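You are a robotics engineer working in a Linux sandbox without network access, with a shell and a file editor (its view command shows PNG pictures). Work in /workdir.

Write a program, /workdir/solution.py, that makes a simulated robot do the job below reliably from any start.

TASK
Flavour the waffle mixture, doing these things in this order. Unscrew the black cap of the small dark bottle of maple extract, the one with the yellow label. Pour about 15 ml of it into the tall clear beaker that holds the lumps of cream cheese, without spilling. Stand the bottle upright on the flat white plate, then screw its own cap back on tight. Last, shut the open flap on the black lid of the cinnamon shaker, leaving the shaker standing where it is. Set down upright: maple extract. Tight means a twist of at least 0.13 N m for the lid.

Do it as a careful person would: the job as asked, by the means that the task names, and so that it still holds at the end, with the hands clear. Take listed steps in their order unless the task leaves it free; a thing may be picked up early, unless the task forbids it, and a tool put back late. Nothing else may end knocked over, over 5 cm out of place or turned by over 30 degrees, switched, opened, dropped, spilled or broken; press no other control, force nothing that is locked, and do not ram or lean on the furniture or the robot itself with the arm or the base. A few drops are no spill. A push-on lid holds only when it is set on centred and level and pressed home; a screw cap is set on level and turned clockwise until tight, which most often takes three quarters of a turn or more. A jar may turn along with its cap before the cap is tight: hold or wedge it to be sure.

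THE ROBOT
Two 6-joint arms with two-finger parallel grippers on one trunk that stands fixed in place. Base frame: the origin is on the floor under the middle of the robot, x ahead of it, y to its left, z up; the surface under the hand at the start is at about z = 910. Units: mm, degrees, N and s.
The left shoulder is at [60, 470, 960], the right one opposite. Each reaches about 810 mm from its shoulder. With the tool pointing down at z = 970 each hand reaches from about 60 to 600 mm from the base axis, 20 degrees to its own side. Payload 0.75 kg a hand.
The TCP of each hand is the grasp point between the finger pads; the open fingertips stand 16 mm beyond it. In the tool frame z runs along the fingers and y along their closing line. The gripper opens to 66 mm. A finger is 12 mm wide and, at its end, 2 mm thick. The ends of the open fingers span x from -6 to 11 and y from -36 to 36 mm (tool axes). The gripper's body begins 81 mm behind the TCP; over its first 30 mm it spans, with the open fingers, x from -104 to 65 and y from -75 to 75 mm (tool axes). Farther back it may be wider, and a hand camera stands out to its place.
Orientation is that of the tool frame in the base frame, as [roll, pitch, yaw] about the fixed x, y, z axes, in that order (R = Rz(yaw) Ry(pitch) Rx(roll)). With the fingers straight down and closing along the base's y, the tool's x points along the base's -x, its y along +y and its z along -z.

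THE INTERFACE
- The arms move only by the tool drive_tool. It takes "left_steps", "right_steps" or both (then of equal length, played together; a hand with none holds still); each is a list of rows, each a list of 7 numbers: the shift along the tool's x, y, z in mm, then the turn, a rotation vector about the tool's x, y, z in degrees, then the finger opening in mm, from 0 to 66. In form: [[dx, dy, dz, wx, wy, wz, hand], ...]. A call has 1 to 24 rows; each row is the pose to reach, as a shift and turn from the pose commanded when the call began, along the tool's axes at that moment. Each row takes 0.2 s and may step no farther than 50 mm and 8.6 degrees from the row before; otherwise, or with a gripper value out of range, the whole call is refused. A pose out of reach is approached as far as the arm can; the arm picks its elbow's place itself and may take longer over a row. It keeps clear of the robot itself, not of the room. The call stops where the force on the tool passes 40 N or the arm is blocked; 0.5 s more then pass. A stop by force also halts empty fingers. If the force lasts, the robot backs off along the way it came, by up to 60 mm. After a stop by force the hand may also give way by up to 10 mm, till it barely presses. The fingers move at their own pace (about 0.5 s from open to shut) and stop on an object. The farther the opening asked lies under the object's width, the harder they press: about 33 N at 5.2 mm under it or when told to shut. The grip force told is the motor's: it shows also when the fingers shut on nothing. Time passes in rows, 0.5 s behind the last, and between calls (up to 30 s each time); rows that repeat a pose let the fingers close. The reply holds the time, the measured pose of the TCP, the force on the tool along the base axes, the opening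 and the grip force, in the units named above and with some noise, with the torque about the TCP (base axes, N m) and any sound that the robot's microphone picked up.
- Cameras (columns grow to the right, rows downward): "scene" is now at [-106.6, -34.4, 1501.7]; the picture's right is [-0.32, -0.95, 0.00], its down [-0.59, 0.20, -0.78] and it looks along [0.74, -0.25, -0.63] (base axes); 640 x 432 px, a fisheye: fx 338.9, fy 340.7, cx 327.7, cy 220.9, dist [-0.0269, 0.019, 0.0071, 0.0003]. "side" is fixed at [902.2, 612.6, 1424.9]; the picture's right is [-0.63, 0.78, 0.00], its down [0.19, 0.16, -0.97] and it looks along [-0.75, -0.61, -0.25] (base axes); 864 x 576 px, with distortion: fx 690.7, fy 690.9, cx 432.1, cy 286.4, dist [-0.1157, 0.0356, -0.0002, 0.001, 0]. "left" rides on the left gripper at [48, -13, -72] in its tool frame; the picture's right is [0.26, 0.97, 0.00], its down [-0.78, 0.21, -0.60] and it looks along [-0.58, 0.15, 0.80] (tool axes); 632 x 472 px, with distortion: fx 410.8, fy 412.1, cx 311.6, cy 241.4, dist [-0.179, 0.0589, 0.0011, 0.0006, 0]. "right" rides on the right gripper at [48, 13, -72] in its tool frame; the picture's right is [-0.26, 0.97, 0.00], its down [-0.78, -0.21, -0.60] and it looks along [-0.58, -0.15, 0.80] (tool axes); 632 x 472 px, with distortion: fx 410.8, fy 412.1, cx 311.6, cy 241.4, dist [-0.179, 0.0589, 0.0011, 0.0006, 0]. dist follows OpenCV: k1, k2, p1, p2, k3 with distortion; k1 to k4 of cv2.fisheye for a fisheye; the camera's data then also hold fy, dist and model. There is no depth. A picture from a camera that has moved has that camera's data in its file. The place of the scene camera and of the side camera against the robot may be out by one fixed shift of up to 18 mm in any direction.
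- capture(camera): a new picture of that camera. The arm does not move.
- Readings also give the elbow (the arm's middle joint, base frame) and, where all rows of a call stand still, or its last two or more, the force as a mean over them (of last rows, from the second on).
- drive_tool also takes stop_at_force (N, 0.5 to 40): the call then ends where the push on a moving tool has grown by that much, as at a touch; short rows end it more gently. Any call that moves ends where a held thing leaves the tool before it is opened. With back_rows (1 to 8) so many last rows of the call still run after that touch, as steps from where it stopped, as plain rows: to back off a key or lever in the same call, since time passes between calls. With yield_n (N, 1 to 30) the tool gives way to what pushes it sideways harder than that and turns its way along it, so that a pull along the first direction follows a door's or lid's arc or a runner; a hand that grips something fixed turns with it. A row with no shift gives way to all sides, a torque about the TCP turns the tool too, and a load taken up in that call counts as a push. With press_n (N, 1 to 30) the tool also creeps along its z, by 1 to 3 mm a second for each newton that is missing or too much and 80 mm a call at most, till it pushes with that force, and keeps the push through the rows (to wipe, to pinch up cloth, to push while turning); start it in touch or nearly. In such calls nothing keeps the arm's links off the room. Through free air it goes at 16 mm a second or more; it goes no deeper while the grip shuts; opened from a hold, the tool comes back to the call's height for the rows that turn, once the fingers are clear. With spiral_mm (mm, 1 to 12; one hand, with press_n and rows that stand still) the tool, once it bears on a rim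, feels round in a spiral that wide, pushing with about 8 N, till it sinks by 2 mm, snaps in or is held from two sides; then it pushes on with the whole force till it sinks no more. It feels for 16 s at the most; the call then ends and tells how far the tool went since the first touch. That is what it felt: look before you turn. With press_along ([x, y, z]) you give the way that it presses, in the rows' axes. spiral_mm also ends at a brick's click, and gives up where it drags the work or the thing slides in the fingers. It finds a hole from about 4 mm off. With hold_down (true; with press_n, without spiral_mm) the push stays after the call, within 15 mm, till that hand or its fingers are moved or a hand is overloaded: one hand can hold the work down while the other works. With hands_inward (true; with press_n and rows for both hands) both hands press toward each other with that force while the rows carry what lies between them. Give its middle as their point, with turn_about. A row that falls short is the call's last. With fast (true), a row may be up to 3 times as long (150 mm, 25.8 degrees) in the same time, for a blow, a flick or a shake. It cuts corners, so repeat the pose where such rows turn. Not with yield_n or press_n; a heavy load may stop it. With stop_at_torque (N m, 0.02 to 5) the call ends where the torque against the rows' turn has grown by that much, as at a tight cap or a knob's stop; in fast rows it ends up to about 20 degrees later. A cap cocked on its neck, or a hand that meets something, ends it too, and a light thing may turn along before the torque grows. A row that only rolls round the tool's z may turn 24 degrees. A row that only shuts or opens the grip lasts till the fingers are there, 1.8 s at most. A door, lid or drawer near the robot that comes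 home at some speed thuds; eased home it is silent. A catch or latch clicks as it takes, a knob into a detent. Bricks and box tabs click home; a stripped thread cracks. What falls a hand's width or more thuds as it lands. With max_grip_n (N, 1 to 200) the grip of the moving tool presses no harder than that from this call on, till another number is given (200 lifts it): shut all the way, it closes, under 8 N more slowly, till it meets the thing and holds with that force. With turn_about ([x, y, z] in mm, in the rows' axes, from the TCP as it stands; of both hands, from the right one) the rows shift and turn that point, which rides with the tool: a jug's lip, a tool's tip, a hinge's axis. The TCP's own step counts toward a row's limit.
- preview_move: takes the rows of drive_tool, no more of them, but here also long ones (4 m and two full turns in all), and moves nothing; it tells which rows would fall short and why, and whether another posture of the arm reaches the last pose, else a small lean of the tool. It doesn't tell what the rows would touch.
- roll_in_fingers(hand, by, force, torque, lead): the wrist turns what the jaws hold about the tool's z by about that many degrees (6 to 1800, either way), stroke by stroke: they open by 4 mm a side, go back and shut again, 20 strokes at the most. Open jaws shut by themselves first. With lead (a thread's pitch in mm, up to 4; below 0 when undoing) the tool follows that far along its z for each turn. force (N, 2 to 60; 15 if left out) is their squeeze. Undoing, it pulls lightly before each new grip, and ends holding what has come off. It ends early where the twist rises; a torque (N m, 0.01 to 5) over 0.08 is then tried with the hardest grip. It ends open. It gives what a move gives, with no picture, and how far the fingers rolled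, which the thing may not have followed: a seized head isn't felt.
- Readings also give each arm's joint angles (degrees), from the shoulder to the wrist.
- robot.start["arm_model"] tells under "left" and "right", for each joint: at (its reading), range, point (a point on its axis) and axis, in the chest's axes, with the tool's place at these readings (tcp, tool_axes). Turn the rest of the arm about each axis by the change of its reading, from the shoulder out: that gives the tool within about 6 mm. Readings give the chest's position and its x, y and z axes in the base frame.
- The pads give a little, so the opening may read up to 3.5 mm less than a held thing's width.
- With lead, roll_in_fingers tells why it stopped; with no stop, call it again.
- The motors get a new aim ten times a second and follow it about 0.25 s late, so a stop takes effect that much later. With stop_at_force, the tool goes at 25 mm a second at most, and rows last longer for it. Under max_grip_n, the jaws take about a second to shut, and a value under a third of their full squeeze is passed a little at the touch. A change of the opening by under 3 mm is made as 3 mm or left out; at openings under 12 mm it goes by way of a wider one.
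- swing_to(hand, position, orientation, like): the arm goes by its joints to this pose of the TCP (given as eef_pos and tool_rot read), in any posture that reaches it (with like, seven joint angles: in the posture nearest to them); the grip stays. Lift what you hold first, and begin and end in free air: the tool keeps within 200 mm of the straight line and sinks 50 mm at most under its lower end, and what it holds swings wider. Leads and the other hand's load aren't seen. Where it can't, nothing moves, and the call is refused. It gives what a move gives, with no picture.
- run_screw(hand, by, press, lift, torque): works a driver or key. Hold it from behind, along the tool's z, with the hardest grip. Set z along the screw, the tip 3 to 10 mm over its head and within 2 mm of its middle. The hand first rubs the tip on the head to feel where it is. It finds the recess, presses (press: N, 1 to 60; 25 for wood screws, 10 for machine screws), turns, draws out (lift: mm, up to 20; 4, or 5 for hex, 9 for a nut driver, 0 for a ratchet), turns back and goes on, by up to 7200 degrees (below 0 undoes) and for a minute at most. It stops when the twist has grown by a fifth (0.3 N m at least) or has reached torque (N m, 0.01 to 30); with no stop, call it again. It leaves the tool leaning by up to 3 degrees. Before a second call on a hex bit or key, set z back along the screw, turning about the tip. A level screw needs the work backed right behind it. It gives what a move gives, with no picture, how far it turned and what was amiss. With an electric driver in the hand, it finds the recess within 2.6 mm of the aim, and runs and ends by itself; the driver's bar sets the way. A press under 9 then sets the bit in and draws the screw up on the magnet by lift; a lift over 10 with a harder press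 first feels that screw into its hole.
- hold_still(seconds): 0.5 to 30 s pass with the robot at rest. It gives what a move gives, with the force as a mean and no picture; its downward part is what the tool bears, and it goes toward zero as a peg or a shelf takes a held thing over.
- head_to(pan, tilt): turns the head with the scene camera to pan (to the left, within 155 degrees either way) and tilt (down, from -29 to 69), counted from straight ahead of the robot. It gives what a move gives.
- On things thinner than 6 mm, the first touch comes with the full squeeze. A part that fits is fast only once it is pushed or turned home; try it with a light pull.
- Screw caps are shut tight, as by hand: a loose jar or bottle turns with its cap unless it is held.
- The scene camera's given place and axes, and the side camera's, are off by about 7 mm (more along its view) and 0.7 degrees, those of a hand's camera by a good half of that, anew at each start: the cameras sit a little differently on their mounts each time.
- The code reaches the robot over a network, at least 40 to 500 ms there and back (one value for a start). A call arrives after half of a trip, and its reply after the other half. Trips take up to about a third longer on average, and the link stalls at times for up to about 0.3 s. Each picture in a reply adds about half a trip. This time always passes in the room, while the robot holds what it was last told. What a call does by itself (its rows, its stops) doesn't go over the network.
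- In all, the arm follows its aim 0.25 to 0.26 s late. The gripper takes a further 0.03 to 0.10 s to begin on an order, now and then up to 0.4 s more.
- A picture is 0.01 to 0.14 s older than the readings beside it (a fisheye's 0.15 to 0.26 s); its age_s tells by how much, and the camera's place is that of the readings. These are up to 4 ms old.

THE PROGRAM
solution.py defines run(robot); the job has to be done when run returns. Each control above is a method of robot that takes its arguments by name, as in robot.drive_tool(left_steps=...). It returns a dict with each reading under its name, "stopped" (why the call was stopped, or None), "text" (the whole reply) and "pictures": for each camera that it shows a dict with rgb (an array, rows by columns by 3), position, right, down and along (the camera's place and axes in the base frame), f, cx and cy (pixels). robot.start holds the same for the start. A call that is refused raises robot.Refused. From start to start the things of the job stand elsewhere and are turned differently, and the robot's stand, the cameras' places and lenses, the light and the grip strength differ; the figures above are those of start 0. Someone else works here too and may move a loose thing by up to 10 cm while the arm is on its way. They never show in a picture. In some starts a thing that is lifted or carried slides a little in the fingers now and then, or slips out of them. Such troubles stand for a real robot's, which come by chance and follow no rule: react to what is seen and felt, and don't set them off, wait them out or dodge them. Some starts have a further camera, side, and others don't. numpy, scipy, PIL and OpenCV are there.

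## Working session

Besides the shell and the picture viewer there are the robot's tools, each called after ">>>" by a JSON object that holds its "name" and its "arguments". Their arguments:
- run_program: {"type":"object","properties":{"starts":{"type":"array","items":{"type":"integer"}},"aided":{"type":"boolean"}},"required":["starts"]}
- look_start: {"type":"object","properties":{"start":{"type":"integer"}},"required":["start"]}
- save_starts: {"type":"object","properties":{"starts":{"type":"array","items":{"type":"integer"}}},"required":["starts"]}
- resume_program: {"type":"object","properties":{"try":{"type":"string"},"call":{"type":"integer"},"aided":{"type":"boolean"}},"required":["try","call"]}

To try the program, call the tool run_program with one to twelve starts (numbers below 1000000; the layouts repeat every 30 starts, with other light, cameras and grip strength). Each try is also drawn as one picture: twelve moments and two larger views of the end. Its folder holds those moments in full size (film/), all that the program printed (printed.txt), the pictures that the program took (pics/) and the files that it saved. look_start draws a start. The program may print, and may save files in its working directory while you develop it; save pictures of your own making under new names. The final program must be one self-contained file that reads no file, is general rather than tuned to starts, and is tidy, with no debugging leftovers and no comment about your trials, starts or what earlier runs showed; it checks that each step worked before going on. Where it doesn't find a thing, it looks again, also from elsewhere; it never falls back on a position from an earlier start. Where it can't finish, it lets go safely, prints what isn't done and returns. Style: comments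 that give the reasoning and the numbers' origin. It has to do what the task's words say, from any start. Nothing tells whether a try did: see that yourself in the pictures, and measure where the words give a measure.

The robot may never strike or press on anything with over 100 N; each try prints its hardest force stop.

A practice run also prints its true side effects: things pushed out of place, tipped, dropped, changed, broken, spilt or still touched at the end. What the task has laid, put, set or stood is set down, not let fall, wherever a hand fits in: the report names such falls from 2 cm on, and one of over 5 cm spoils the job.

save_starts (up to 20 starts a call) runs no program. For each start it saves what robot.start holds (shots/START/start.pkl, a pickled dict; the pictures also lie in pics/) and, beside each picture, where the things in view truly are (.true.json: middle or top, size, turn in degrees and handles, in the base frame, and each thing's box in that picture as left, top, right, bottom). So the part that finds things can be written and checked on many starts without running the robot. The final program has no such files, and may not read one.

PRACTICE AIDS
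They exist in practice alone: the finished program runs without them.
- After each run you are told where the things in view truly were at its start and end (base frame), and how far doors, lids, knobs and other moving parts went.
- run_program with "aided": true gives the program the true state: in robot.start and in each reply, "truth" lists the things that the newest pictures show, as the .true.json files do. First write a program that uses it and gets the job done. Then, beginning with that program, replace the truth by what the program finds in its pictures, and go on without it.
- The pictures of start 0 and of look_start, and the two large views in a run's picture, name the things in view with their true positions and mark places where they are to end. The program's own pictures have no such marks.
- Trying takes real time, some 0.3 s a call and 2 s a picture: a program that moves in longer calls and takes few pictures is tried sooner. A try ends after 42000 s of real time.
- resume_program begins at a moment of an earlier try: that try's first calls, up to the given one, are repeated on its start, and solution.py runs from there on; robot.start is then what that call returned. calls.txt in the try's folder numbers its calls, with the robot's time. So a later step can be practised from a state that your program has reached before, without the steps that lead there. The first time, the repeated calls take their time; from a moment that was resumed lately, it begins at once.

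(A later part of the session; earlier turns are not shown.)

>>> {"name": "run_program", "arguments": {"starts": [30,31,32,33,34,35,36,37,38,39,40,41], "aided": true}}

```text
start 30: the program ran to its end; ended at 183 s after 110 calls; force stops 0; side effects: extract is still touched; extract/cap is still touched; picture: runs/047_start30/film.png
truly, at the start (base frame, mm): maple extract bottle middle [473.0, -79.0, 955.0], turned -17.0 degrees; mixing beaker middle [375.0, 64.0, 1005.0], turned -117.0 degrees; side plate middle [350.0, -232.0, 920.0], turned 100.0 degrees; cinnamon shaker flap middle [379.0, 180.0, 1055.0], turned to 88.0 degrees (shut 0.0, open 110.0); tongs middle [514.0, -431.0, 925.0], turned -90.0 degrees; cinnamon shaker cap middle [380.0, 180.0, 1029.0], turned -90.0 degrees; cereal bowl middle [564.0, 377.0, 962.0], turned -90.0 degrees; cinnamon shaker middle [380.0, 180.0, 972.0], turned -90.0 degrees; stick blender middle [575.0, -341.0, 940.0], turned -90.0 degrees; blender button middle [575.0, -232.0, 969.0], slid to -0.0 (shut 0.0, open 3.0); cream cheese slice middle [363.0, 70.0, 971.0]
truly, at the end (base frame, mm): maple extract bottle middle [136.0, -37.0, 1038.0], turned -63.0 degrees; mixing beaker middle [375.0, 64.0, 1005.0], turned -117.0 degrees; side plate middle [350.0, -232.0, 920.0], turned 100.0 degrees; cinnamon shaker flap middle [379.0, 180.0, 1055.0], turned to 88.0 degrees (shut 0.0, open 110.0); lid middle [134.0, -36.0, 1102.0], turned -94.0 degrees; cream cheese slice middle [363.0, 70.0, 971.0]; cream cheese lump middle [377.0, 67.0, 939.0]; cinnamon shaker cap middle [380.0, 180.0, 1029.0], turned -90.0 degrees; cinnamon shaker middle [380.0, 180.0, 972.0], turned -90.0 degrees; sweetener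 bottle cap middle [518.0, -15.0, 917.0], turned -90.0 degrees
truly, parts that move: cinnamon shaker flap turns from 0 (shut) to 110 (open) degrees: 88 at the start, 88 to 88 on the way, 88 at the end; blender button slides from 0 (shut) to 3 (open) mm: -0 at the start, -0 to -0 on the way, -0 at the end; left gadget drawer slides from 0 (shut) to 360 (open) mm: 0 at the start, 0 to 0 on the way, 0 at the end; right gadget drawer slides from 0 (shut) to 360 (open) mm: 0 at the start, 0 to 0 on the way, 0 at the end; cutlery drawer slides from 0 (shut) to 360 (open) mm: 0 at the start, 0 to 0 on the way, 0 at the end
has lost what it held")
<run_path>.Slipped: the left hand has lost what it held

start 31: the program ran to its end; ended at 548 s after 317 calls; force stops 0; side effects: none; picture: runs/047_start31/film.png
truly, at the start (base frame, mm): maple extract bottle middle [551.0, -137.0, 955.0], turned 64.0 degrees; mixing beaker middle [419.0, -100.0, 1005.0], turned 9.0 degrees; side plate middle [445.0, -391.0, 920.0], turned 161.0 degrees; cinnamon shaker flap middle [479.0, 80.0, 1055.0], turned to 88.0 degrees (shut 0.0, open 110.0); tongs middle [614.0, -531.0, 925.0], turned -90.0 degrees; cream cheese slice middle [421.0, -115.0, 971.0]; blender button middle [675.0, -332.0, 969.0], slid to -0.0 (shut 0.0, open 3.0); stick blender middle [675.0, -441.0, 940.0], turned -90.0 degrees; cream cheese lump middle [415.0, -101.0, 939.0]; lid middle [551.0, -137.0, 995.0], turned 64.0 degrees
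truly, at the end (base frame, mm): maple extract bottle middle [443.0, -391.0, 962.0], turned -53.0 degrees; mixing beaker middle [419.0, -100.0, 1005.0], turned 9.0 degrees; side plate middle [445.0, -391.0, 920.0], turned 160.0 degrees; cinnamon shaker flap middle [467.0, 80.0, 1041.0], turned to -0.0 degrees (shut 0.0, open 110.0); lid middle [443.0, -391.0, 1002.0], turned 16.0 degrees; tongs middle [614.0, -531.0, 925.0], turned -90.0 degrees; cream cheese slice middle [421.0, -115.0, 971.0]; cream cheese lump middle [415.0, -101.0, 939.0]
truly, parts that move: cinnamon shaker flap turns from 0 (shut) to 110 (open) degrees: 88 at the start, -0 to 88.7 on the way, -0 at the end; blender button slides from 0 (shut) to 3 (open) mm: -0 at the start, -0 to -0 on the way, -0 at the end; left gadget drawer slides from 0 (shut) to 360 (open) mm: 0 at the start, 0 to 0 on the way, 0 at the end; right gadget drawer slides from 0 (shut) to 360 (open) mm: 0 at the start, 0 to 0 on the way, 0 at the end; cutlery drawer slides from 0 (shut) to 360 (open) mm: 0 at the start, 0 to 0 on the way, 0 at the end

start 32: the program ran to its end; ended at 475 s after 317 calls; force stops 0; side effects: none; picture: runs/047_start32/film.png
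truly, at the start (base frame, mm): maple extract bottle middle [265.0, -144.0, 955.0], turned -91.0 degrees; mixing beaker middle [316.0, 0.0, 1005.0], turned 110.0 degrees; side plate middle [335.0, -310.0, 920.0], turned -104.0 degrees; cinnamon shaker flap middle [379.0, 180.0, 1055.0], turned to 88.0 degrees (shut 0.0, open 110.0); tongs middle [514.0, -431.0, 925.0], turned -90.0 degrees; cinnamon shaker cap middle [380.0, 180.0, 1029.0], turned -90.0 degrees; cereal bowl middle [564.0, 377.0, 962.0], turned -90.0 degrees; blender beater disc middle [575.0, -517.0, 940.0], turned to -0.0 degrees (shut 0.0, open 360.0); cinnamon shaker middle [380.0, 180.0, 972.0], turned -90.0 degrees; lid middle [265.0, -144.0, 995.0], turned -91.0 degrees; stick blender middle [575.0, -341.0, 940.0], turned -90.0 degrees; blender button middle [575.0, -232.0, 969.0], slid to -0.0 (shut 0.0, open 3.0)
truly, at the end (base frame, mm): maple extract bottle middle [333.0, -311.0, 962.0], turned -172.0 degrees; mixing beaker middle [316.0, 0.0, 1005.0], turned 110.0 degrees; side plate middle [335.0, -310.0, 920.0], turned -104.0 degrees; cinnamon shaker flap middle [366.0, 180.0, 1041.0], turned to -0.0 degrees (shut 0.0, open 110.0); lid middle [333.0, -311.0, 1002.0], turned -118.0 degrees; cinnamon shaker cap middle [380.0, 180.0, 1029.0], turned -90.0 degrees; tongs middle [514.0, -431.0, 925.0], turned -90.0 degrees; cereal bowl middle [564.0, 377.0, 962.0], turned -90.0 degrees; cinnamon shaker middle [380.0, 180.0, 972.0], turned -90.0 degrees; blender beater disc middle [575.0, -517.0, 940.0], turned to -0.0 degrees (shut 0.0, open 360.0); stick blender middle [575.0, -341.0, 940.0], turned -90.0 degrees; blender button middle [575.0, -232.0, 969.0], slid to -0.0 (shut 0.0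, open 3.0)
truly, parts that move: cinnamon shaker flap turns from 0 (shut) to 110 (open) degrees: 88 at the start, -0 to 88 on the way, -0 at the end; blender beater disc turns from 0 (shut) to 360 (open) degrees: -0 at the start, -0 to -0 on the way, -0 at the end; blender button slides from 0 (shut) to 3 (open) mm: -0 at the start, -0 to -0 on the way, -0 at the end; left gadget drawer slides from 0 (shut) to 360 (open) mm: 0 at the start, 0 to 0 on the way, 0 at the end; cutlery drawer slides from 0 (shut) to 360 (open) mm: 0 at the start, 0 to 0 on the way, 0 at the end; right gadget drawer slides from 0 (shut) to 360 (open) mm: 0 at the start, 0 to 0 on the way, 0 at the end

start 33: the program ran to its end; ended at 538 s after 326 calls; force stops 0; side effects: none; picture: runs/047_start33/film.png
truly, at the start (base frame, mm): maple extract bottle middle [457.0, 2.0, 955.0], turned 72.0 degrees; mixing beaker middle [496.0, 120.0, 1005.0], turned 5.0 degrees; side plate middle [385.0, -221.0, 920.0], turned 52.0 degrees; cinnamon shaker flap middle [429.0, 230.0, 1055.0], turned to 88.0 degrees (shut 0.0, open 110.0); cinnamon shaker cap middle [430.0, 230.0, 1029.0], turned -90.0 degrees; cinnamon shaker middle [430.0, 230.0, 972.0], turned -90.0 degrees; tongs middle [564.0, -381.0, 925.0], turned -90.0 degrees; cereal bowl middle [614.0, 427.0, 962.0], turned -90.0 degrees; blender beater disc middle [625.0, -467.0, 940.0], turned to -0.0 degrees (shut 0.0, open 360.0)
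truly, at the end (base frame, mm): maple extract bottle middle [384.0, -221.0, 962.0], turned 18.0 degrees; mixing beaker middle [496.0, 120.0, 1005.0], turned 5.0 degrees; side plate middle [385.0, -221.0, 920.0], turned 51.0 degrees; cinnamon shaker flap middle [416.0, 230.0, 1041.0], turned to -0.0 degrees (shut 0.0, open 110.0); cinnamon shaker cap middle [430.0, 230.0, 1029.0], turned -90.0 degrees; lid middle [384.0, -221.0, 1002.0], turned 96.0 degrees; cinnamon shaker middle [430.0, 230.0, 972.0], turned -90.0 degrees; tongs middle [564.0, -381.0, 925.0], turned -90.0 degrees; cereal bowl middle [614.0, 427.0, 962.0], turned -90.0 degrees; blender beater disc middle [625.0, -467.0, 940.0], turned to -0.0 degrees (shut 0.0, open 360.0)
truly, parts that move: cinnamon shaker flap turns from 0 (shut) to 110 (open) degrees: 88 at the start, -0 to 88 on the way, -0 at the end; blender beater disc turns from 0 (shut) to 360 (open) degrees: -0 at the start, -0 to -0 on the way, -0 at the end; blender button slides from 0 (shut) to 3 (open) mm: -0 at the start, -0 to -0 on the way, -0 at the end; left gadget drawer slides from 0 (shut) to 360 (open) mm: 0 at the start, 0 to 0 on the way, 0 at the end; cutlery drawer slides from 0 (shut) to 360 (open) mm: 0 at the start, 0 to 0 on the way, 0 at the end; right gadget drawer slides from 0 (shut) to 360 (open) mm: 0 at the start, 0 to 0 on the way, 0 at the end

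start 34: the program ran to its end; ended at 430 s after 314 calls; force stops 0; side effects: spilled 13 ml or g; something was spilt; picture: runs/047_start34/film.png
truly, at the start (base frame, mm): maple extract bottle middle [296.0, -269.0, 955.0], turned 83.0 degrees; mixing beaker middle [340.0, -63.0, 1005.0], turned -180.0 degrees; side plate middle [345.0, -424.0, 920.0], turned -66.0 degrees; cinnamon shaker flap middle [379.0, 130.0, 1055.0], turned to 88.0 degrees (shut 0.0, open 110.0); lid middle [296.0, -269.0, 995.0], turned 83.0 degrees; tongs middle [514.0, -481.0, 925.0], turned -90.0 degrees; cereal bowl middle [564.0, 327.0, 962.0], turned -90.0 degrees; cinnamon shaker cap middle [380.0, 130.0, 1029.0], turned -90.0 degrees; stick blender middle [575.0, -391.0, 940.0], turned -90.0 degrees; blender button middle [575.0, -282.0, 969.0], slid to -0.0 (shut 0.0, open 3.0); cinnamon shaker middle [380.0, 130.0, 972.0], turned -90.0 degrees; left gadget drawer middle [447.0, -343.0, 758.0], slid to 0.0 (shut 0.0, open 360.0)
truly, at the end (base frame, mm): maple extract bottle middle [343.0, -419.0, 962.0], turned 12.0 degrees; mixing beaker middle [340.0, -63.0, 1005.0], turned -180.0 degrees; side plate middle [345.0, -424.0, 920.0], turned -67.0 degrees; cinnamon shaker flap middle [366.0, 130.0, 1041.0], turned to -0.0 degrees (shut 0.0, open 110.0); lid middle [343.0, -419.0, 1002.0], turned 98.0 degrees; tongs middle [514.0, -481.0, 925.0], turned -90.0 degrees; cereal bowl middle [564.0, 327.0, 962.0], turned -90.0 degrees; cinnamon shaker cap middle [380.0, 130.0, 1029.0], turned -90.0 degrees; stick blender middle [575.0, -391.0, 940.0], turned -90.0 degrees; blender button middle [575.0, -282.0, 969.0], slid to -0.0 (shut 0.0, open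 3.0); cinnamon shaker middle [380.0, 130.0, 972.0], turned -90.0 degrees; left gadget drawer middle [447.0, -343.0, 758.0], slid to 0.0 (shut 0.0, open 360.0)
truly, parts that move: cinnamon shaker flap turns from 0 (shut) to 110 (open) degrees: 88 at the start, -0 to 88 on the way, -0 at the end; blender button slides from 0 (shut) to 3 (open) mm: -0 at the start, -0 to -0 on the way, -0 at the end; left gadget drawer slides from 0 (shut) to 360 (open) mm: 0 at the start, 0 to 0 on the way, 0 at the end; cutlery drawer slides from 0 (shut) to 360 (open) mm: 0 at the start, 0 to 0 on the way, 0 at the end; right gadget drawer slides from 0 (shut) to 360 (open) mm: 0 at the start, 0 to 0 on the way, 0 at the end

start 35: the program ran to its end; ended at 438 s after 285 calls; force stops 1, the hardest at 40 N; side effects: none; picture: runs/047_start35/film.png
truly, at the start (base frame, mm): maple extract bottle middle [349.0, -127.0, 955.0], turned -50.0 degrees; mixing beaker middle [424.0, 46.0, 1005.0], turned -7.0 degrees; side plate middle [327.0, -289.0, 920.0], turned -146.0 degrees; cinnamon shaker flap middle [379.0, 180.0, 1055.0], turned to 88.0 degrees (shut 0.0, open 110.0); tongs middle [514.0, -431.0, 925.0], turned -90.0 degrees; cinnamon shaker cap middle [380.0, 180.0, 1029.0], turned -90.0 degrees; cereal bowl middle [564.0, 377.0, 962.0], turned -90.0 degrees; cinnamon shaker middle [380.0, 180.0, 972.0], turned -90.0 degrees; lid middle [349.0, -127.0, 995.0], turned -50.0 degrees; stick blender middle [575.0, -341.0, 940.0], turned -90.0 degrees; blender button middle [575.0, -232.0, 969.0], slid to -0.0 (shut 0.0, open 3.0)
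truly, at the end (base frame, mm): maple extract bottle middle [329.0, -287.0, 962.0], turned 130.0 degrees; mixing beaker middle [424.0, 46.0, 1005.0], turned -7.0 degrees; side plate middle [327.0, -289.0, 920.0], turned -146.0 degrees; cinnamon shaker flap middle [366.0, 180.0, 1041.0], turned to -0.0 degrees (shut 0.0, open 110.0); lid middle [329.0, -287.0, 1002.0], turned -156.0 degrees; tongs middle [514.0, -431.0, 925.0], turned -90.0 degrees; cinnamon shaker cap middle [380.0, 180.0, 1029.0], turned -90.0 degrees; cereal bowl middle [564.0, 377.0, 962.0], turned -90.0 degrees; cinnamon shaker middle [380.0, 180.0, 972.0], turned -90.0 degrees; stick blender middle [575.0, -341.0, 940.0], turned -90.0 degrees; blender button middle [575.0, -232.0, 969.0], slid to -0.0 (shut 0.0, open 3.0)
truly, parts that move: cinnamon shaker flap turns from 0 (shut) to 110 (open) degrees: 88 at the start, -0 to 88 on the way, -0 at the end; blender button slides from 0 (shut) to 3 (open) mm: -0 at the start, -0 to -0 on the way, -0 at the end; left gadget drawer slides from 0 (shut) to 360 (open) mm: 0 at the start, 0 to 0 on the way, 0 at the end; cutlery drawer slides from 0 (shut) to 360 (open) mm: 0 at the start, 0 to 0 on the way, 0 at the end; right gadget drawer slides from 0 (shut) to 360 (open) mm: 0 at the start, 0 to 0 on the way, 0 at the end

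start 36: the program ran to its end; ended at 500 s after 395 calls; force stops 0; side effects: none; picture: runs/047_start36/film.png
truly, at the start (base frame, mm): maple extract bottle middle [355.0, -183.0, 955.0], turned -11.0 degrees; mixing beaker middle [326.0, 47.0, 1005.0], turned -166.0 degrees; side plate middle [390.0, -313.0, 920.0], turned 90.0 degrees; cinnamon shaker flap middle [379.0, 180.0, 1055.0], turned to 88.0 degrees (shut 0.0, open 110.0); tongs middle [514.0, -431.0, 925.0], turned -90.0 degrees; cinnamon shaker cap middle [380.0, 180.0, 1029.0], turned -90.0 degrees; lid middle [355.0, -183.0, 995.0], turned -11.0 degrees; cereal bowl middle [564.0, 377.0, 962.0], turned -90.0 degrees; cinnamon shaker middle [380.0, 180.0, 972.0], turned -90.0 degrees; stick blender middle [575.0, -341.0, 940.0], turned -90.0 degrees; blender button middle [575.0, -232.0, 969.0], slid to -0.0 (shut 0.0, open 3.0)
truly, at the end (base frame, mm): maple extract bottle middle [389.0, -307.0, 962.0], turned -67.0 degrees; mixing beaker middle [326.0, 47.0, 1005.0], turned -166.0 degrees; side plate middle [390.0, -313.0, 920.0], turned 90.0 degrees; cinnamon shaker flap middle [366.0, 180.0, 1041.0], turned to -0.0 degrees (shut 0.0, open 110.0); lid middle [389.0, -307.0, 1002.0], turned -3.0 degrees; tongs middle [514.0, -431.0, 925.0], turned -90.0 degrees; cinnamon shaker cap middle [380.0, 180.0, 1029.0], turned -90.0 degrees; cereal bowl middle [564.0, 377.0, 962.0], turned -90.0 degrees; cinnamon shaker middle [380.0, 180.0, 972.0], turned -90.0 degrees; stick blender middle [575.0, -341.0, 940.0], turned -90.0 degrees; blender button middle [575.0, -232.0, 969.0], slid to -0.0 (shut 0.0, open 3.0)
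truly, parts that move: cinnamon shaker flap turns from 0 (shut) to 110 (open) degrees: 88 at the start, -0 to 88 on the way, -0 at the end; blender button slides from 0 (shut) to 3 (open) mm: -0 at the start, -0 to -0 on the way, -0 at the end; left gadget drawer slides from 0 (shut) to 360 (open) mm: 0 at the start, 0 to 0 on the way, 0 at the end; cutlery drawer slides from 0 (shut) to 360 (open) mm: 0 at the start, 0 to 0 on the way, 0 at the end; right gadget drawer slides from 0 (shut) to 360 (open) mm: 0 at the start, 0 to 0 on the way, 0 at the end

start 37: the program ran to its end; ended at 464 s after 270 calls; force stops 0; side effects: none; picture: runs/047_start37/film.png
truly, at the start (base frame, mm): maple extract bottle middle [374.0, -193.0, 955.0], turned -5.0 degrees; mixing beaker middle [416.0, 36.0, 1005.0], turned 116.0 degrees; side plate middle [329.0, -374.0, 920.0], turned 100.0 degrees; cinnamon shaker flap middle [379.0, 180.0, 1055.0], turned to 88.0 degrees (shut 0.0, open 110.0); tongs middle [514.0, -431.0, 925.0], turned -90.0 degrees; cinnamon shaker cap middle [380.0, 180.0, 1029.0], turned -90.0 degrees; lid middle [374.0, -193.0, 995.0], turned -5.0 degrees; cereal bowl middle [564.0, 377.0, 962.0], turned -90.0 degrees; cinnamon shaker middle [380.0, 180.0, 972.0], turned -90.0 degrees; stick blender middle [575.0, -341.0, 940.0], turned -90.0 degrees; blender button middle [575.0, -232.0, 969.0], slid to -0.0 (shut 0.0, open 3.0)
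truly, at the end (base frame, mm): maple extract bottle middle [326.0, -374.0, 962.0], turned -149.0 degrees; mixing beaker middle [416.0, 36.0, 1005.0], turned 116.0 degrees; side plate middle [329.0, -374.0, 920.0], turned 100.0 degrees; cinnamon shaker flap middle [366.0, 180.0, 1041.0], turned to -0.0 degrees (shut 0.0, open 110.0); lid middle [326.0, -374.0, 1002.0], turned -50.0 degrees; tongs middle [514.0, -431.0, 925.0], turned -90.0 degrees; cinnamon shaker cap middle [380.0, 180.0, 1029.0], turned -90.0 degrees; cereal bowl middle [564.0, 377.0, 962.0], turned -90.0 degrees; cinnamon shaker middle [380.0, 180.0, 972.0], turned -90.0 degrees; stick blender middle [575.0, -341.0, 940.0], turned -90.0 degrees; blender button middle [575.0, -232.0, 969.0], slid to -0.0 (shut 0.0, open 3.0)
truly, parts that move: cinnamon shaker flap turns from 0 (shut) to 110 (open) degrees: 88 at the start, -0 to 88 on the way, -0 at the end; blender button slides from 0 (shut) to 3 (open) mm: -0 at the start, -0 to -0 on the way, -0 at the end; left gadget drawer slides from 0 (shut) to 360 (open) mm: 0 at the start, 0 to 0 on the way, 0 at the end; cutlery drawer slides from 0 (shut) to 360 (open) mm: 0 at the start, 0 to 0 on the way, 0 at the end; right gadget drawer slides from 0 (shut) to 360 (open) mm: 0 at the start, 0 to 0 on the way, 0 at the end

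start 38: the program ran to its end; ended at 587 s after 378 calls; force stops 1, the hardest at 40 N; side effects: none; picture: runs/047_start38/film.png
truly, at the start (base frame, mm): maple extract bottle middle [364.0, 30.0, 955.0], turned -102.0 degrees; mixing beaker middle [450.0, 46.0, 1005.0], turned -90.0 degrees; side plate middle [342.0, -172.0, 920.0], turned 19.0 degrees; cinnamon shaker flap middle [379.0, 180.0, 1055.0], turned to 88.0 degrees (shut 0.0, open 110.0); tongs middle [514.0, -431.0, 925.0], turned -90.0 degrees; cinnamon shaker cap middle [380.0, 180.0, 1029.0], turned -90.0 degrees; cereal bowl middle [564.0, 377.0, 962.0], turned -90.0 degrees; cinnamon shaker middle [380.0, 180.0, 972.0], turned -90.0 degrees; stick blender middle [575.0, -341.0, 940.0], turned -90.0 degrees; blender button middle [575.0, -232.0, 969.0], slid to -0.0 (shut 0.0, open 3.0); paper towel middle [640.0, -638.0, 911.0], its own corners [[503.0, -568.0, 911.0], [508.0, -718.0, 911.0], [777.0, -708.0, 911.0], [772.0, -558.0, 911.0]], 100% lying open
truly, at the end (base frame, mm): maple extract bottle middle [338.0, -174.0, 962.0], turned -176.0 degrees; mixing beaker middle [450.0, 46.0, 1005.0], turned -90.0 degrees; side plate middle [342.0, -172.0, 920.0], turned 19.0 degrees; cinnamon shaker flap middle [366.0, 180.0, 1041.0], turned to -0.0 degrees (shut 0.0, open 110.0); tongs middle [514.0, -431.0, 925.0], turned -90.0 degrees; lid middle [338.0, -174.0, 1002.0], turned -110.0 degrees; cinnamon shaker cap middle [380.0, 180.0, 1029.0], turned -90.0 degrees; cereal bowl middle [564.0, 377.0, 962.0], turned -90.0 degrees; cinnamon shaker middle [380.0, 180.0, 972.0], turned -90.0 degrees; stick blender middle [575.0, -341.0, 940.0], turned -90.0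 degrees; blender button middle [575.0, -232.0, 969.0], slid to -0.0 (shut 0.0, open 3.0)
truly, parts that move: cinnamon shaker flap turns from 0 (shut) to 110 (open) degrees: 88 at the start, -0 to 88 on the way, -0 at the end; blender button slides from 0 (shut) to 3 (open) mm: -0 at the start, -0 to -0 on the way, -0 at the end; cutlery drawer slides from 0 (shut) to 360 (open) mm: 0 at the start, 0 to 0 on the way, 0 at the end; right gadget drawer slides from 0 (shut) to 360 (open) mm: 0 at the start, 0 to 0 on the way, 0 at the end; left gadget drawer slides from 0 (shut) to 360 (open) mm: 0 at the start, 0 to 0 on the way, 0 at the end; blender beater disc turns from 0 (shut) to 360 (open) degrees: -0 at the start, -0 to -0 on the way, -0 at the end

start 39: the program ran to its end; ended at 492 s after 352 calls; force stops 0; side effects: spilled 4 ml or g; something was spilt; picture: runs/047_start39/film.png
truly, at the start (base frame, mm): maple extract bottle middle [475.0, -138.0, 955.0], turned 114.0 degrees; mixing beaker middle [500.0, 18.0, 1005.0], turned 178.0 degrees; side plate middle [376.0, -448.0, 920.0], turned 40.0 degrees; cinnamon shaker flap middle [429.0, 130.0, 1055.0], turned to 88.0 degrees (shut 0.0, open 110.0); tongs middle [564.0, -481.0, 925.0], turned -90.0 degrees; cinnamon shaker cap middle [430.0, 130.0, 1029.0], turned -90.0 degrees; cereal bowl middle [614.0, 327.0, 962.0], turned -90.0 degrees; lid middle [475.0, -138.0, 995.0], turned 114.0 degrees; cinnamon shaker middle [430.0, 130.0, 972.0], turned -90.0 degrees; stick blender middle [625.0, -391.0, 940.0], turned -90.0 degrees; blender button middle [625.0, -282.0, 969.0], slid to -0.0 (shut 0.0, open 3.0)
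truly, at the end (base frame, mm): maple extract bottle middle [374.0, -445.0, 962.0], turned 36.0 degrees; mixing beaker middle [500.0, 18.0, 1005.0], turned 178.0 degrees; side plate middle [376.0, -448.0, 920.0], turned 40.0 degrees; cinnamon shaker flap middle [416.0, 130.0, 1041.0], turned to -0.0 degrees (shut 0.0, open 110.0); lid middle [374.0, -445.0, 1002.0], turned 97.0 degrees; tongs middle [564.0, -481.0, 925.0], turned -90.0 degrees; cinnamon shaker cap middle [430.0, 130.0, 1029.0], turned -90.0 degrees; cereal bowl middle [614.0, 327.0, 962.0], turned -90.0 degrees; cinnamon shaker middle [430.0, 130.0, 972.0], turned -90.0 degrees; stick blender middle [625.0, -391.0, 940.0], turned -90.0 degrees; blender button middle [625.0, -282.0, 969.0], slid to -0.0 (shut 0.0, open 3.0)
truly, parts that move: cinnamon shaker flap turns from 0 (shut) to 110 (open) degrees: 88 at the start, -0 to 88 on the way, -0 at the end; blender button slides from 0 (shut) to 3 (open) mm: -0 at the start, -0 to -0 on the way, -0 at the end; left gadget drawer slides from 0 (shut) to 360 (open) mm: 0 at the start, 0 to 0 on the way, 0 at the end; right gadget drawer slides from 0 (shut) to 360 (open) mm: 0 at the start, 0 to 0 on the way, 0 at the end; cutlery drawer slides from 0 (shut) to 360 (open) mm: 0 at the start, 0 to 0 on the way, 0 at the end

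start 40: the program ran to its end; ended at 18 s after 10 calls; force stops 0; side effects: none; picture: runs/047_start40/film.png
truly, at the start (base frame, mm): maple extract bottle middle [368.0, -5.0, 955.0], turned 11.0 degrees; mixing beaker middle [474.0, -24.0, 1005.0], turned -24.0 degrees; side plate middle [414.0, -222.0, 920.0], turned -115.0 degrees; cinnamon shaker flap middle [429.0, 130.0, 1055.0], turned to 88.0 degrees (shut 0.0, open 110.0); tongs middle [564.0, -481.0, 925.0], turned -90.0 degrees; cinnamon shaker cap middle [430.0, 130.0, 1029.0], turned -90.0 degrees; cereal bowl middle [614.0, 327.0, 962.0], turned -90.0 degrees; cinnamon shaker middle [430.0, 130.0, 972.0], turned -90.0 degrees; stick blender middle [625.0, -391.0, 940.0], turned -90.0 degrees; blender button middle [625.0, -282.0, 969.0], slid to -0.0 (shut 0.0, open 3.0)
truly, at the end (base frame, mm): maple extract bottle middle [368.0, -5.0, 955.0], turned 11.0 degrees; mixing beaker middle [474.0, -24.0, 1005.0], turned -24.0 degrees; side plate middle [414.0, -222.0, 920.0], turned -115.0 degrees; cinnamon shaker flap middle [429.0, 130.0, 1055.0], turned to 88.0 degrees (shut 0.0, open 110.0); lid middle [368.0, -5.0, 995.0], turned 11.0 degrees; cinnamon shaker middle [430.0, 130.0, 972.0], turned -90.0 degrees; cinnamon shaker cap middle [430.0, 130.0, 1029.0], turned -90.0 degrees; cream cheese slice middle [467.0, -38.0, 971.0]; cream cheese lump middle [470.0, -23.0, 939.0]; sweetener bottle cap middle [568.0, -65.0, 917.0], turned -90.0 degrees; cutlery drawer middle [496.0, 115.0, 758.0], slid to 0.0 (shut 0.0, open 360.0); cereal bowl middle [614.0, 327.0, 962.0], turned -90.0 degrees; teaspoon measure middle [645.0, 87.0, 935.0], turned 166.0 degrees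; half teaspoon measure middle [670.0, 107.0, 933.0], turned 160.0 degrees
truly, parts that move: cinnamon shaker flap turns from 0 (shut) to 110 (open) degrees: 88 at the start, 88 to 88 on the way, 88 at the end; blender button slides from 0 (shut) to 3 (open) mm: -0 at the start, -0 to -0 on the way, -0 at the end; cutlery drawer slides from 0 (shut) to 360 (open) mm: 0 at the start, 0 to 0 on the way, 0 at the end
ch to take the bottle")
<run_path>.Trouble: no room or reach to take the bottle

start 41: the program ran to its end; ended at 587 s after 387 calls; force stops 1, the hardest at 40 N; side effects: none; picture: runs/047_start41/film.png
truly, at the start (base frame, mm): maple extract bottle middle [562.0, -35.0, 955.0], turned 61.0 degrees; mixing beaker middle [605.0, 125.0, 1005.0], turned 98.0 degrees; side plate middle [535.0, -244.0, 920.0], turned 134.0 degrees; cinnamon shaker flap middle [579.0, 280.0, 1055.0], turned to 88.0 degrees (shut 0.0, open 110.0); cinnamon shaker cap middle [580.0, 280.0, 1029.0], turned -90.0 degrees; cinnamon shaker middle [580.0, 280.0, 972.0], turned -90.0 degrees
truly, at the end (base frame, mm): maple extract bottle middle [512.0, -259.0, 962.0], turned -37.0 degrees; mixing beaker middle [605.0, 125.0, 1005.0], turned 98.0 degrees; side plate middle [535.0, -244.0, 920.0], turned 134.0 degrees; cinnamon shaker flap middle [567.0, 280.0, 1041.0], turned to -0.0 degrees (shut 0.0, open 110.0); lid middle [512.0, -259.0, 1002.0], turned 43.0 degrees; cinnamon shaker cap middle [581.0, 280.0, 1029.0], turned -90.0 degrees; cinnamon shaker middle [581.0, 280.0, 972.0], turned -90.0 degrees
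truly, parts that move: cinnamon shaker flap turns from 0 (shut) to 110 (open) degrees: 88 at the start, -0 to 89 on the way, -0 at the end; blender button slides from 0 (shut) to 3 (open) mm: -0 at the start, -0 to -0 on the way, -0 at the end; left gadget drawer slides from 0 (shut) to 360 (open) mm: 0 at the start, 0 to 0 on the way, 0 at the end; right gadget drawer slides from 0 (shut) to 360 (open) mm: 0 at the start, 0 to 0 on the way, 0 at the end; cutlery drawer slides from 0 (shut) to 360 (open) mm: 0 at the start, 0 to 0 on the way, 0 at the end
```

```bash
cd /workdir; tail -22 runs/047_start30/log.txt | cut -c1-220; echo; cat runs/047_start40/log.txt | cut -c1-220
```

```text
   fingers 0 59 right [ 402.4 -632.6  955.8] q [-25.5   6.9 101.5   0.1  71.9  -0. ] lead [ 0.2  0.2  0.4 -0.5 -0.2  0.3] gap 38.6 F [-8.6, 2.5, 2.3] T 0.05
   find (62, 'right') LABELLED 0.60 [ 404.5 -632.4 1002.8] d [0.6 1.2 8.5] lean [ 0.1 -0.2]
   load slid 1.5 [-0.8 -0.2 44.5] [  0.    0.  -57.3] maple  [409.0, -644.0, 1047.0] y-88.0 t0 | rel 0
   find (65, 'right') LABELLED 0.66 [116.3 -41.2 990.5] d [ 0.4  0.1 11.4] lean [-0.7  1.3]
   load slid -1.4 [-1.4 -0.3 43.2] [ -0.3   0.2 -57.3] maple  [130.0, -40.0, 1034.0] y-64.0 t1 | rel 0
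== fetch_bottle call 65 t 109.0 real 196 maple  [130.0, -40.0, 1034.0] y-64.0 t1 | lid [129.0, -39.0, 1074.0] y-64.0 t1 | rel 0
   find (68, 'left') LABELLED 0.72 [116.9 -47.  995. ] d [ 0.6 -5.8  4.5] lean [-2.4  1.7]
   find (70, 'left') LABELLED 0.69 [122.9 -49.7 994.5] d [ 6.  -2.7 -0.6] lean [-2.6  0.8]
   find (73, 'left') LABELLED 0.63 [127.5 -53.5 999.6] d [ 4.5 -3.7  5.2] lean [-2.9  1.7]
   fingers 0 76 left [ 122.8  -53.8 1022.3] q [ 81.8  13.5 124.6  -4.5 -50.5   0.3] lead [-0.3 -1.3 -0.6  0.7 -0.5 -0.3] gap 34.2 F [-3.3, 1.5, -7.2] T -0.06
== hand_to_left call 76 t 134.6 real 41 maple  [132.0, -38.0, 1035.0] y-64.0 t2 | lid [131.0, -38.0, 1074.0] y-64.0 t2 | rel 0
   fingers 66 77 right [ 117.   -36.6 1034.3] q [83.3 15.7 74.  -1.6 90.7 89.7] lead [ 0.1 -0.8  0.4  1.2 -0.   0.1] gap 65.8 F [3.8, 8.8, 6.6] T 0.04
   find (80, 'right') CAPPED 0.37 [122.  -38.3 990.6] d [ 3.7  0.3 -0.7] lean [-0.6  0.9]
   find (90, 'right') CAPPED 0.38 [122.7 -38.7 992.9] d [ 0.7 -0.4  2.3] lean [-0.5  1.3]
   find (94, 'right') CAPPED 0.38 [122.9 -38.5 994.7] d [0.2 0.2 1.8] lean [-0.7  1.3]
   find (103, 'right') CAPPED 0.40 [122.9 -38.9 994.1] d [ 0.  -0.4 -0.5] lean [-0.4  1.4]
   centred CAPPED calls 24 moved [ 5.7 -0.6 -3.9] miss [-0.6 -0.4 -0. ] lean [0.9 1. ] sc 0.40
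   fingers 0 104 right [ 122.7  -35.8 1083.4] q [ 82.5  16.9  62.8  -1.5 100.5 163.7] lead [-0.4 -0.2 -0.1  0.9 -0.  -0.3] gap 21.5 F [0.4, -1.8, 3.8] T 0.04
   hang_cap 16.0
FAIL unscrew [('unscrew', 1098), ('check_hold', 763)] <run_path>.Slipped: the left hand has lost what it held
    107 left [ 127.3  -53.6 1025.2] q [ 81.5  13.3 124.5  -4.1 -50.4  -0. ] lead [ 0.1 -1.1 -0.5  0.3 -0.7  0. ] gap 33.6 F [-0.1, 1.1, -1.5] T -0.05
    107 right [ 122.3  -35.  1105.9] q [  82.4   18.4   56.2   -1.3  105.6 -164.6] lead [-0.4 -0.3 -0.8  0.7  0.3 -0. ] gap 21.5 F [-2.7, -22.3, -13.4] T 0.03

   way (50, -60, 0, 45.0) cpu 1.0 bias [0. 0. 0.]
   find (7, 'right') CAPPED 0.69 [362.4  -9.8 901.4] d [ 22.2 -13.1  -8.6] lean [ 3.6 -1.3]
FAIL fetch_bottle [('fetch_bottle', 1047), ('pick_bottle', 968), ('close_in', 927), ('_cg2', 1669), ('choose_grasp', 902)] <run_path>.Trouble: no room or reach to take the bottle
    7 left [ 300.6  469.9 1157.6] q [  0.1 -19.2  90.8  -0.1 108.9   0. ] lead [-0.  -0.  -0.   0.1 -0.1 -0. ] gap 66.0 F [0.2, 0.0, 0.5] T 0.01
    7 right [ 259.1   -0.3 1013. ] q [ 82.6  25.6  73.3 -44.1  80.3  89.7] lead [ 0.1 -0.1 -0.5 -0.1 -0.4  0.6] gap 66.0 F [-2.4, -17.9, -2.1] T -0.19
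```

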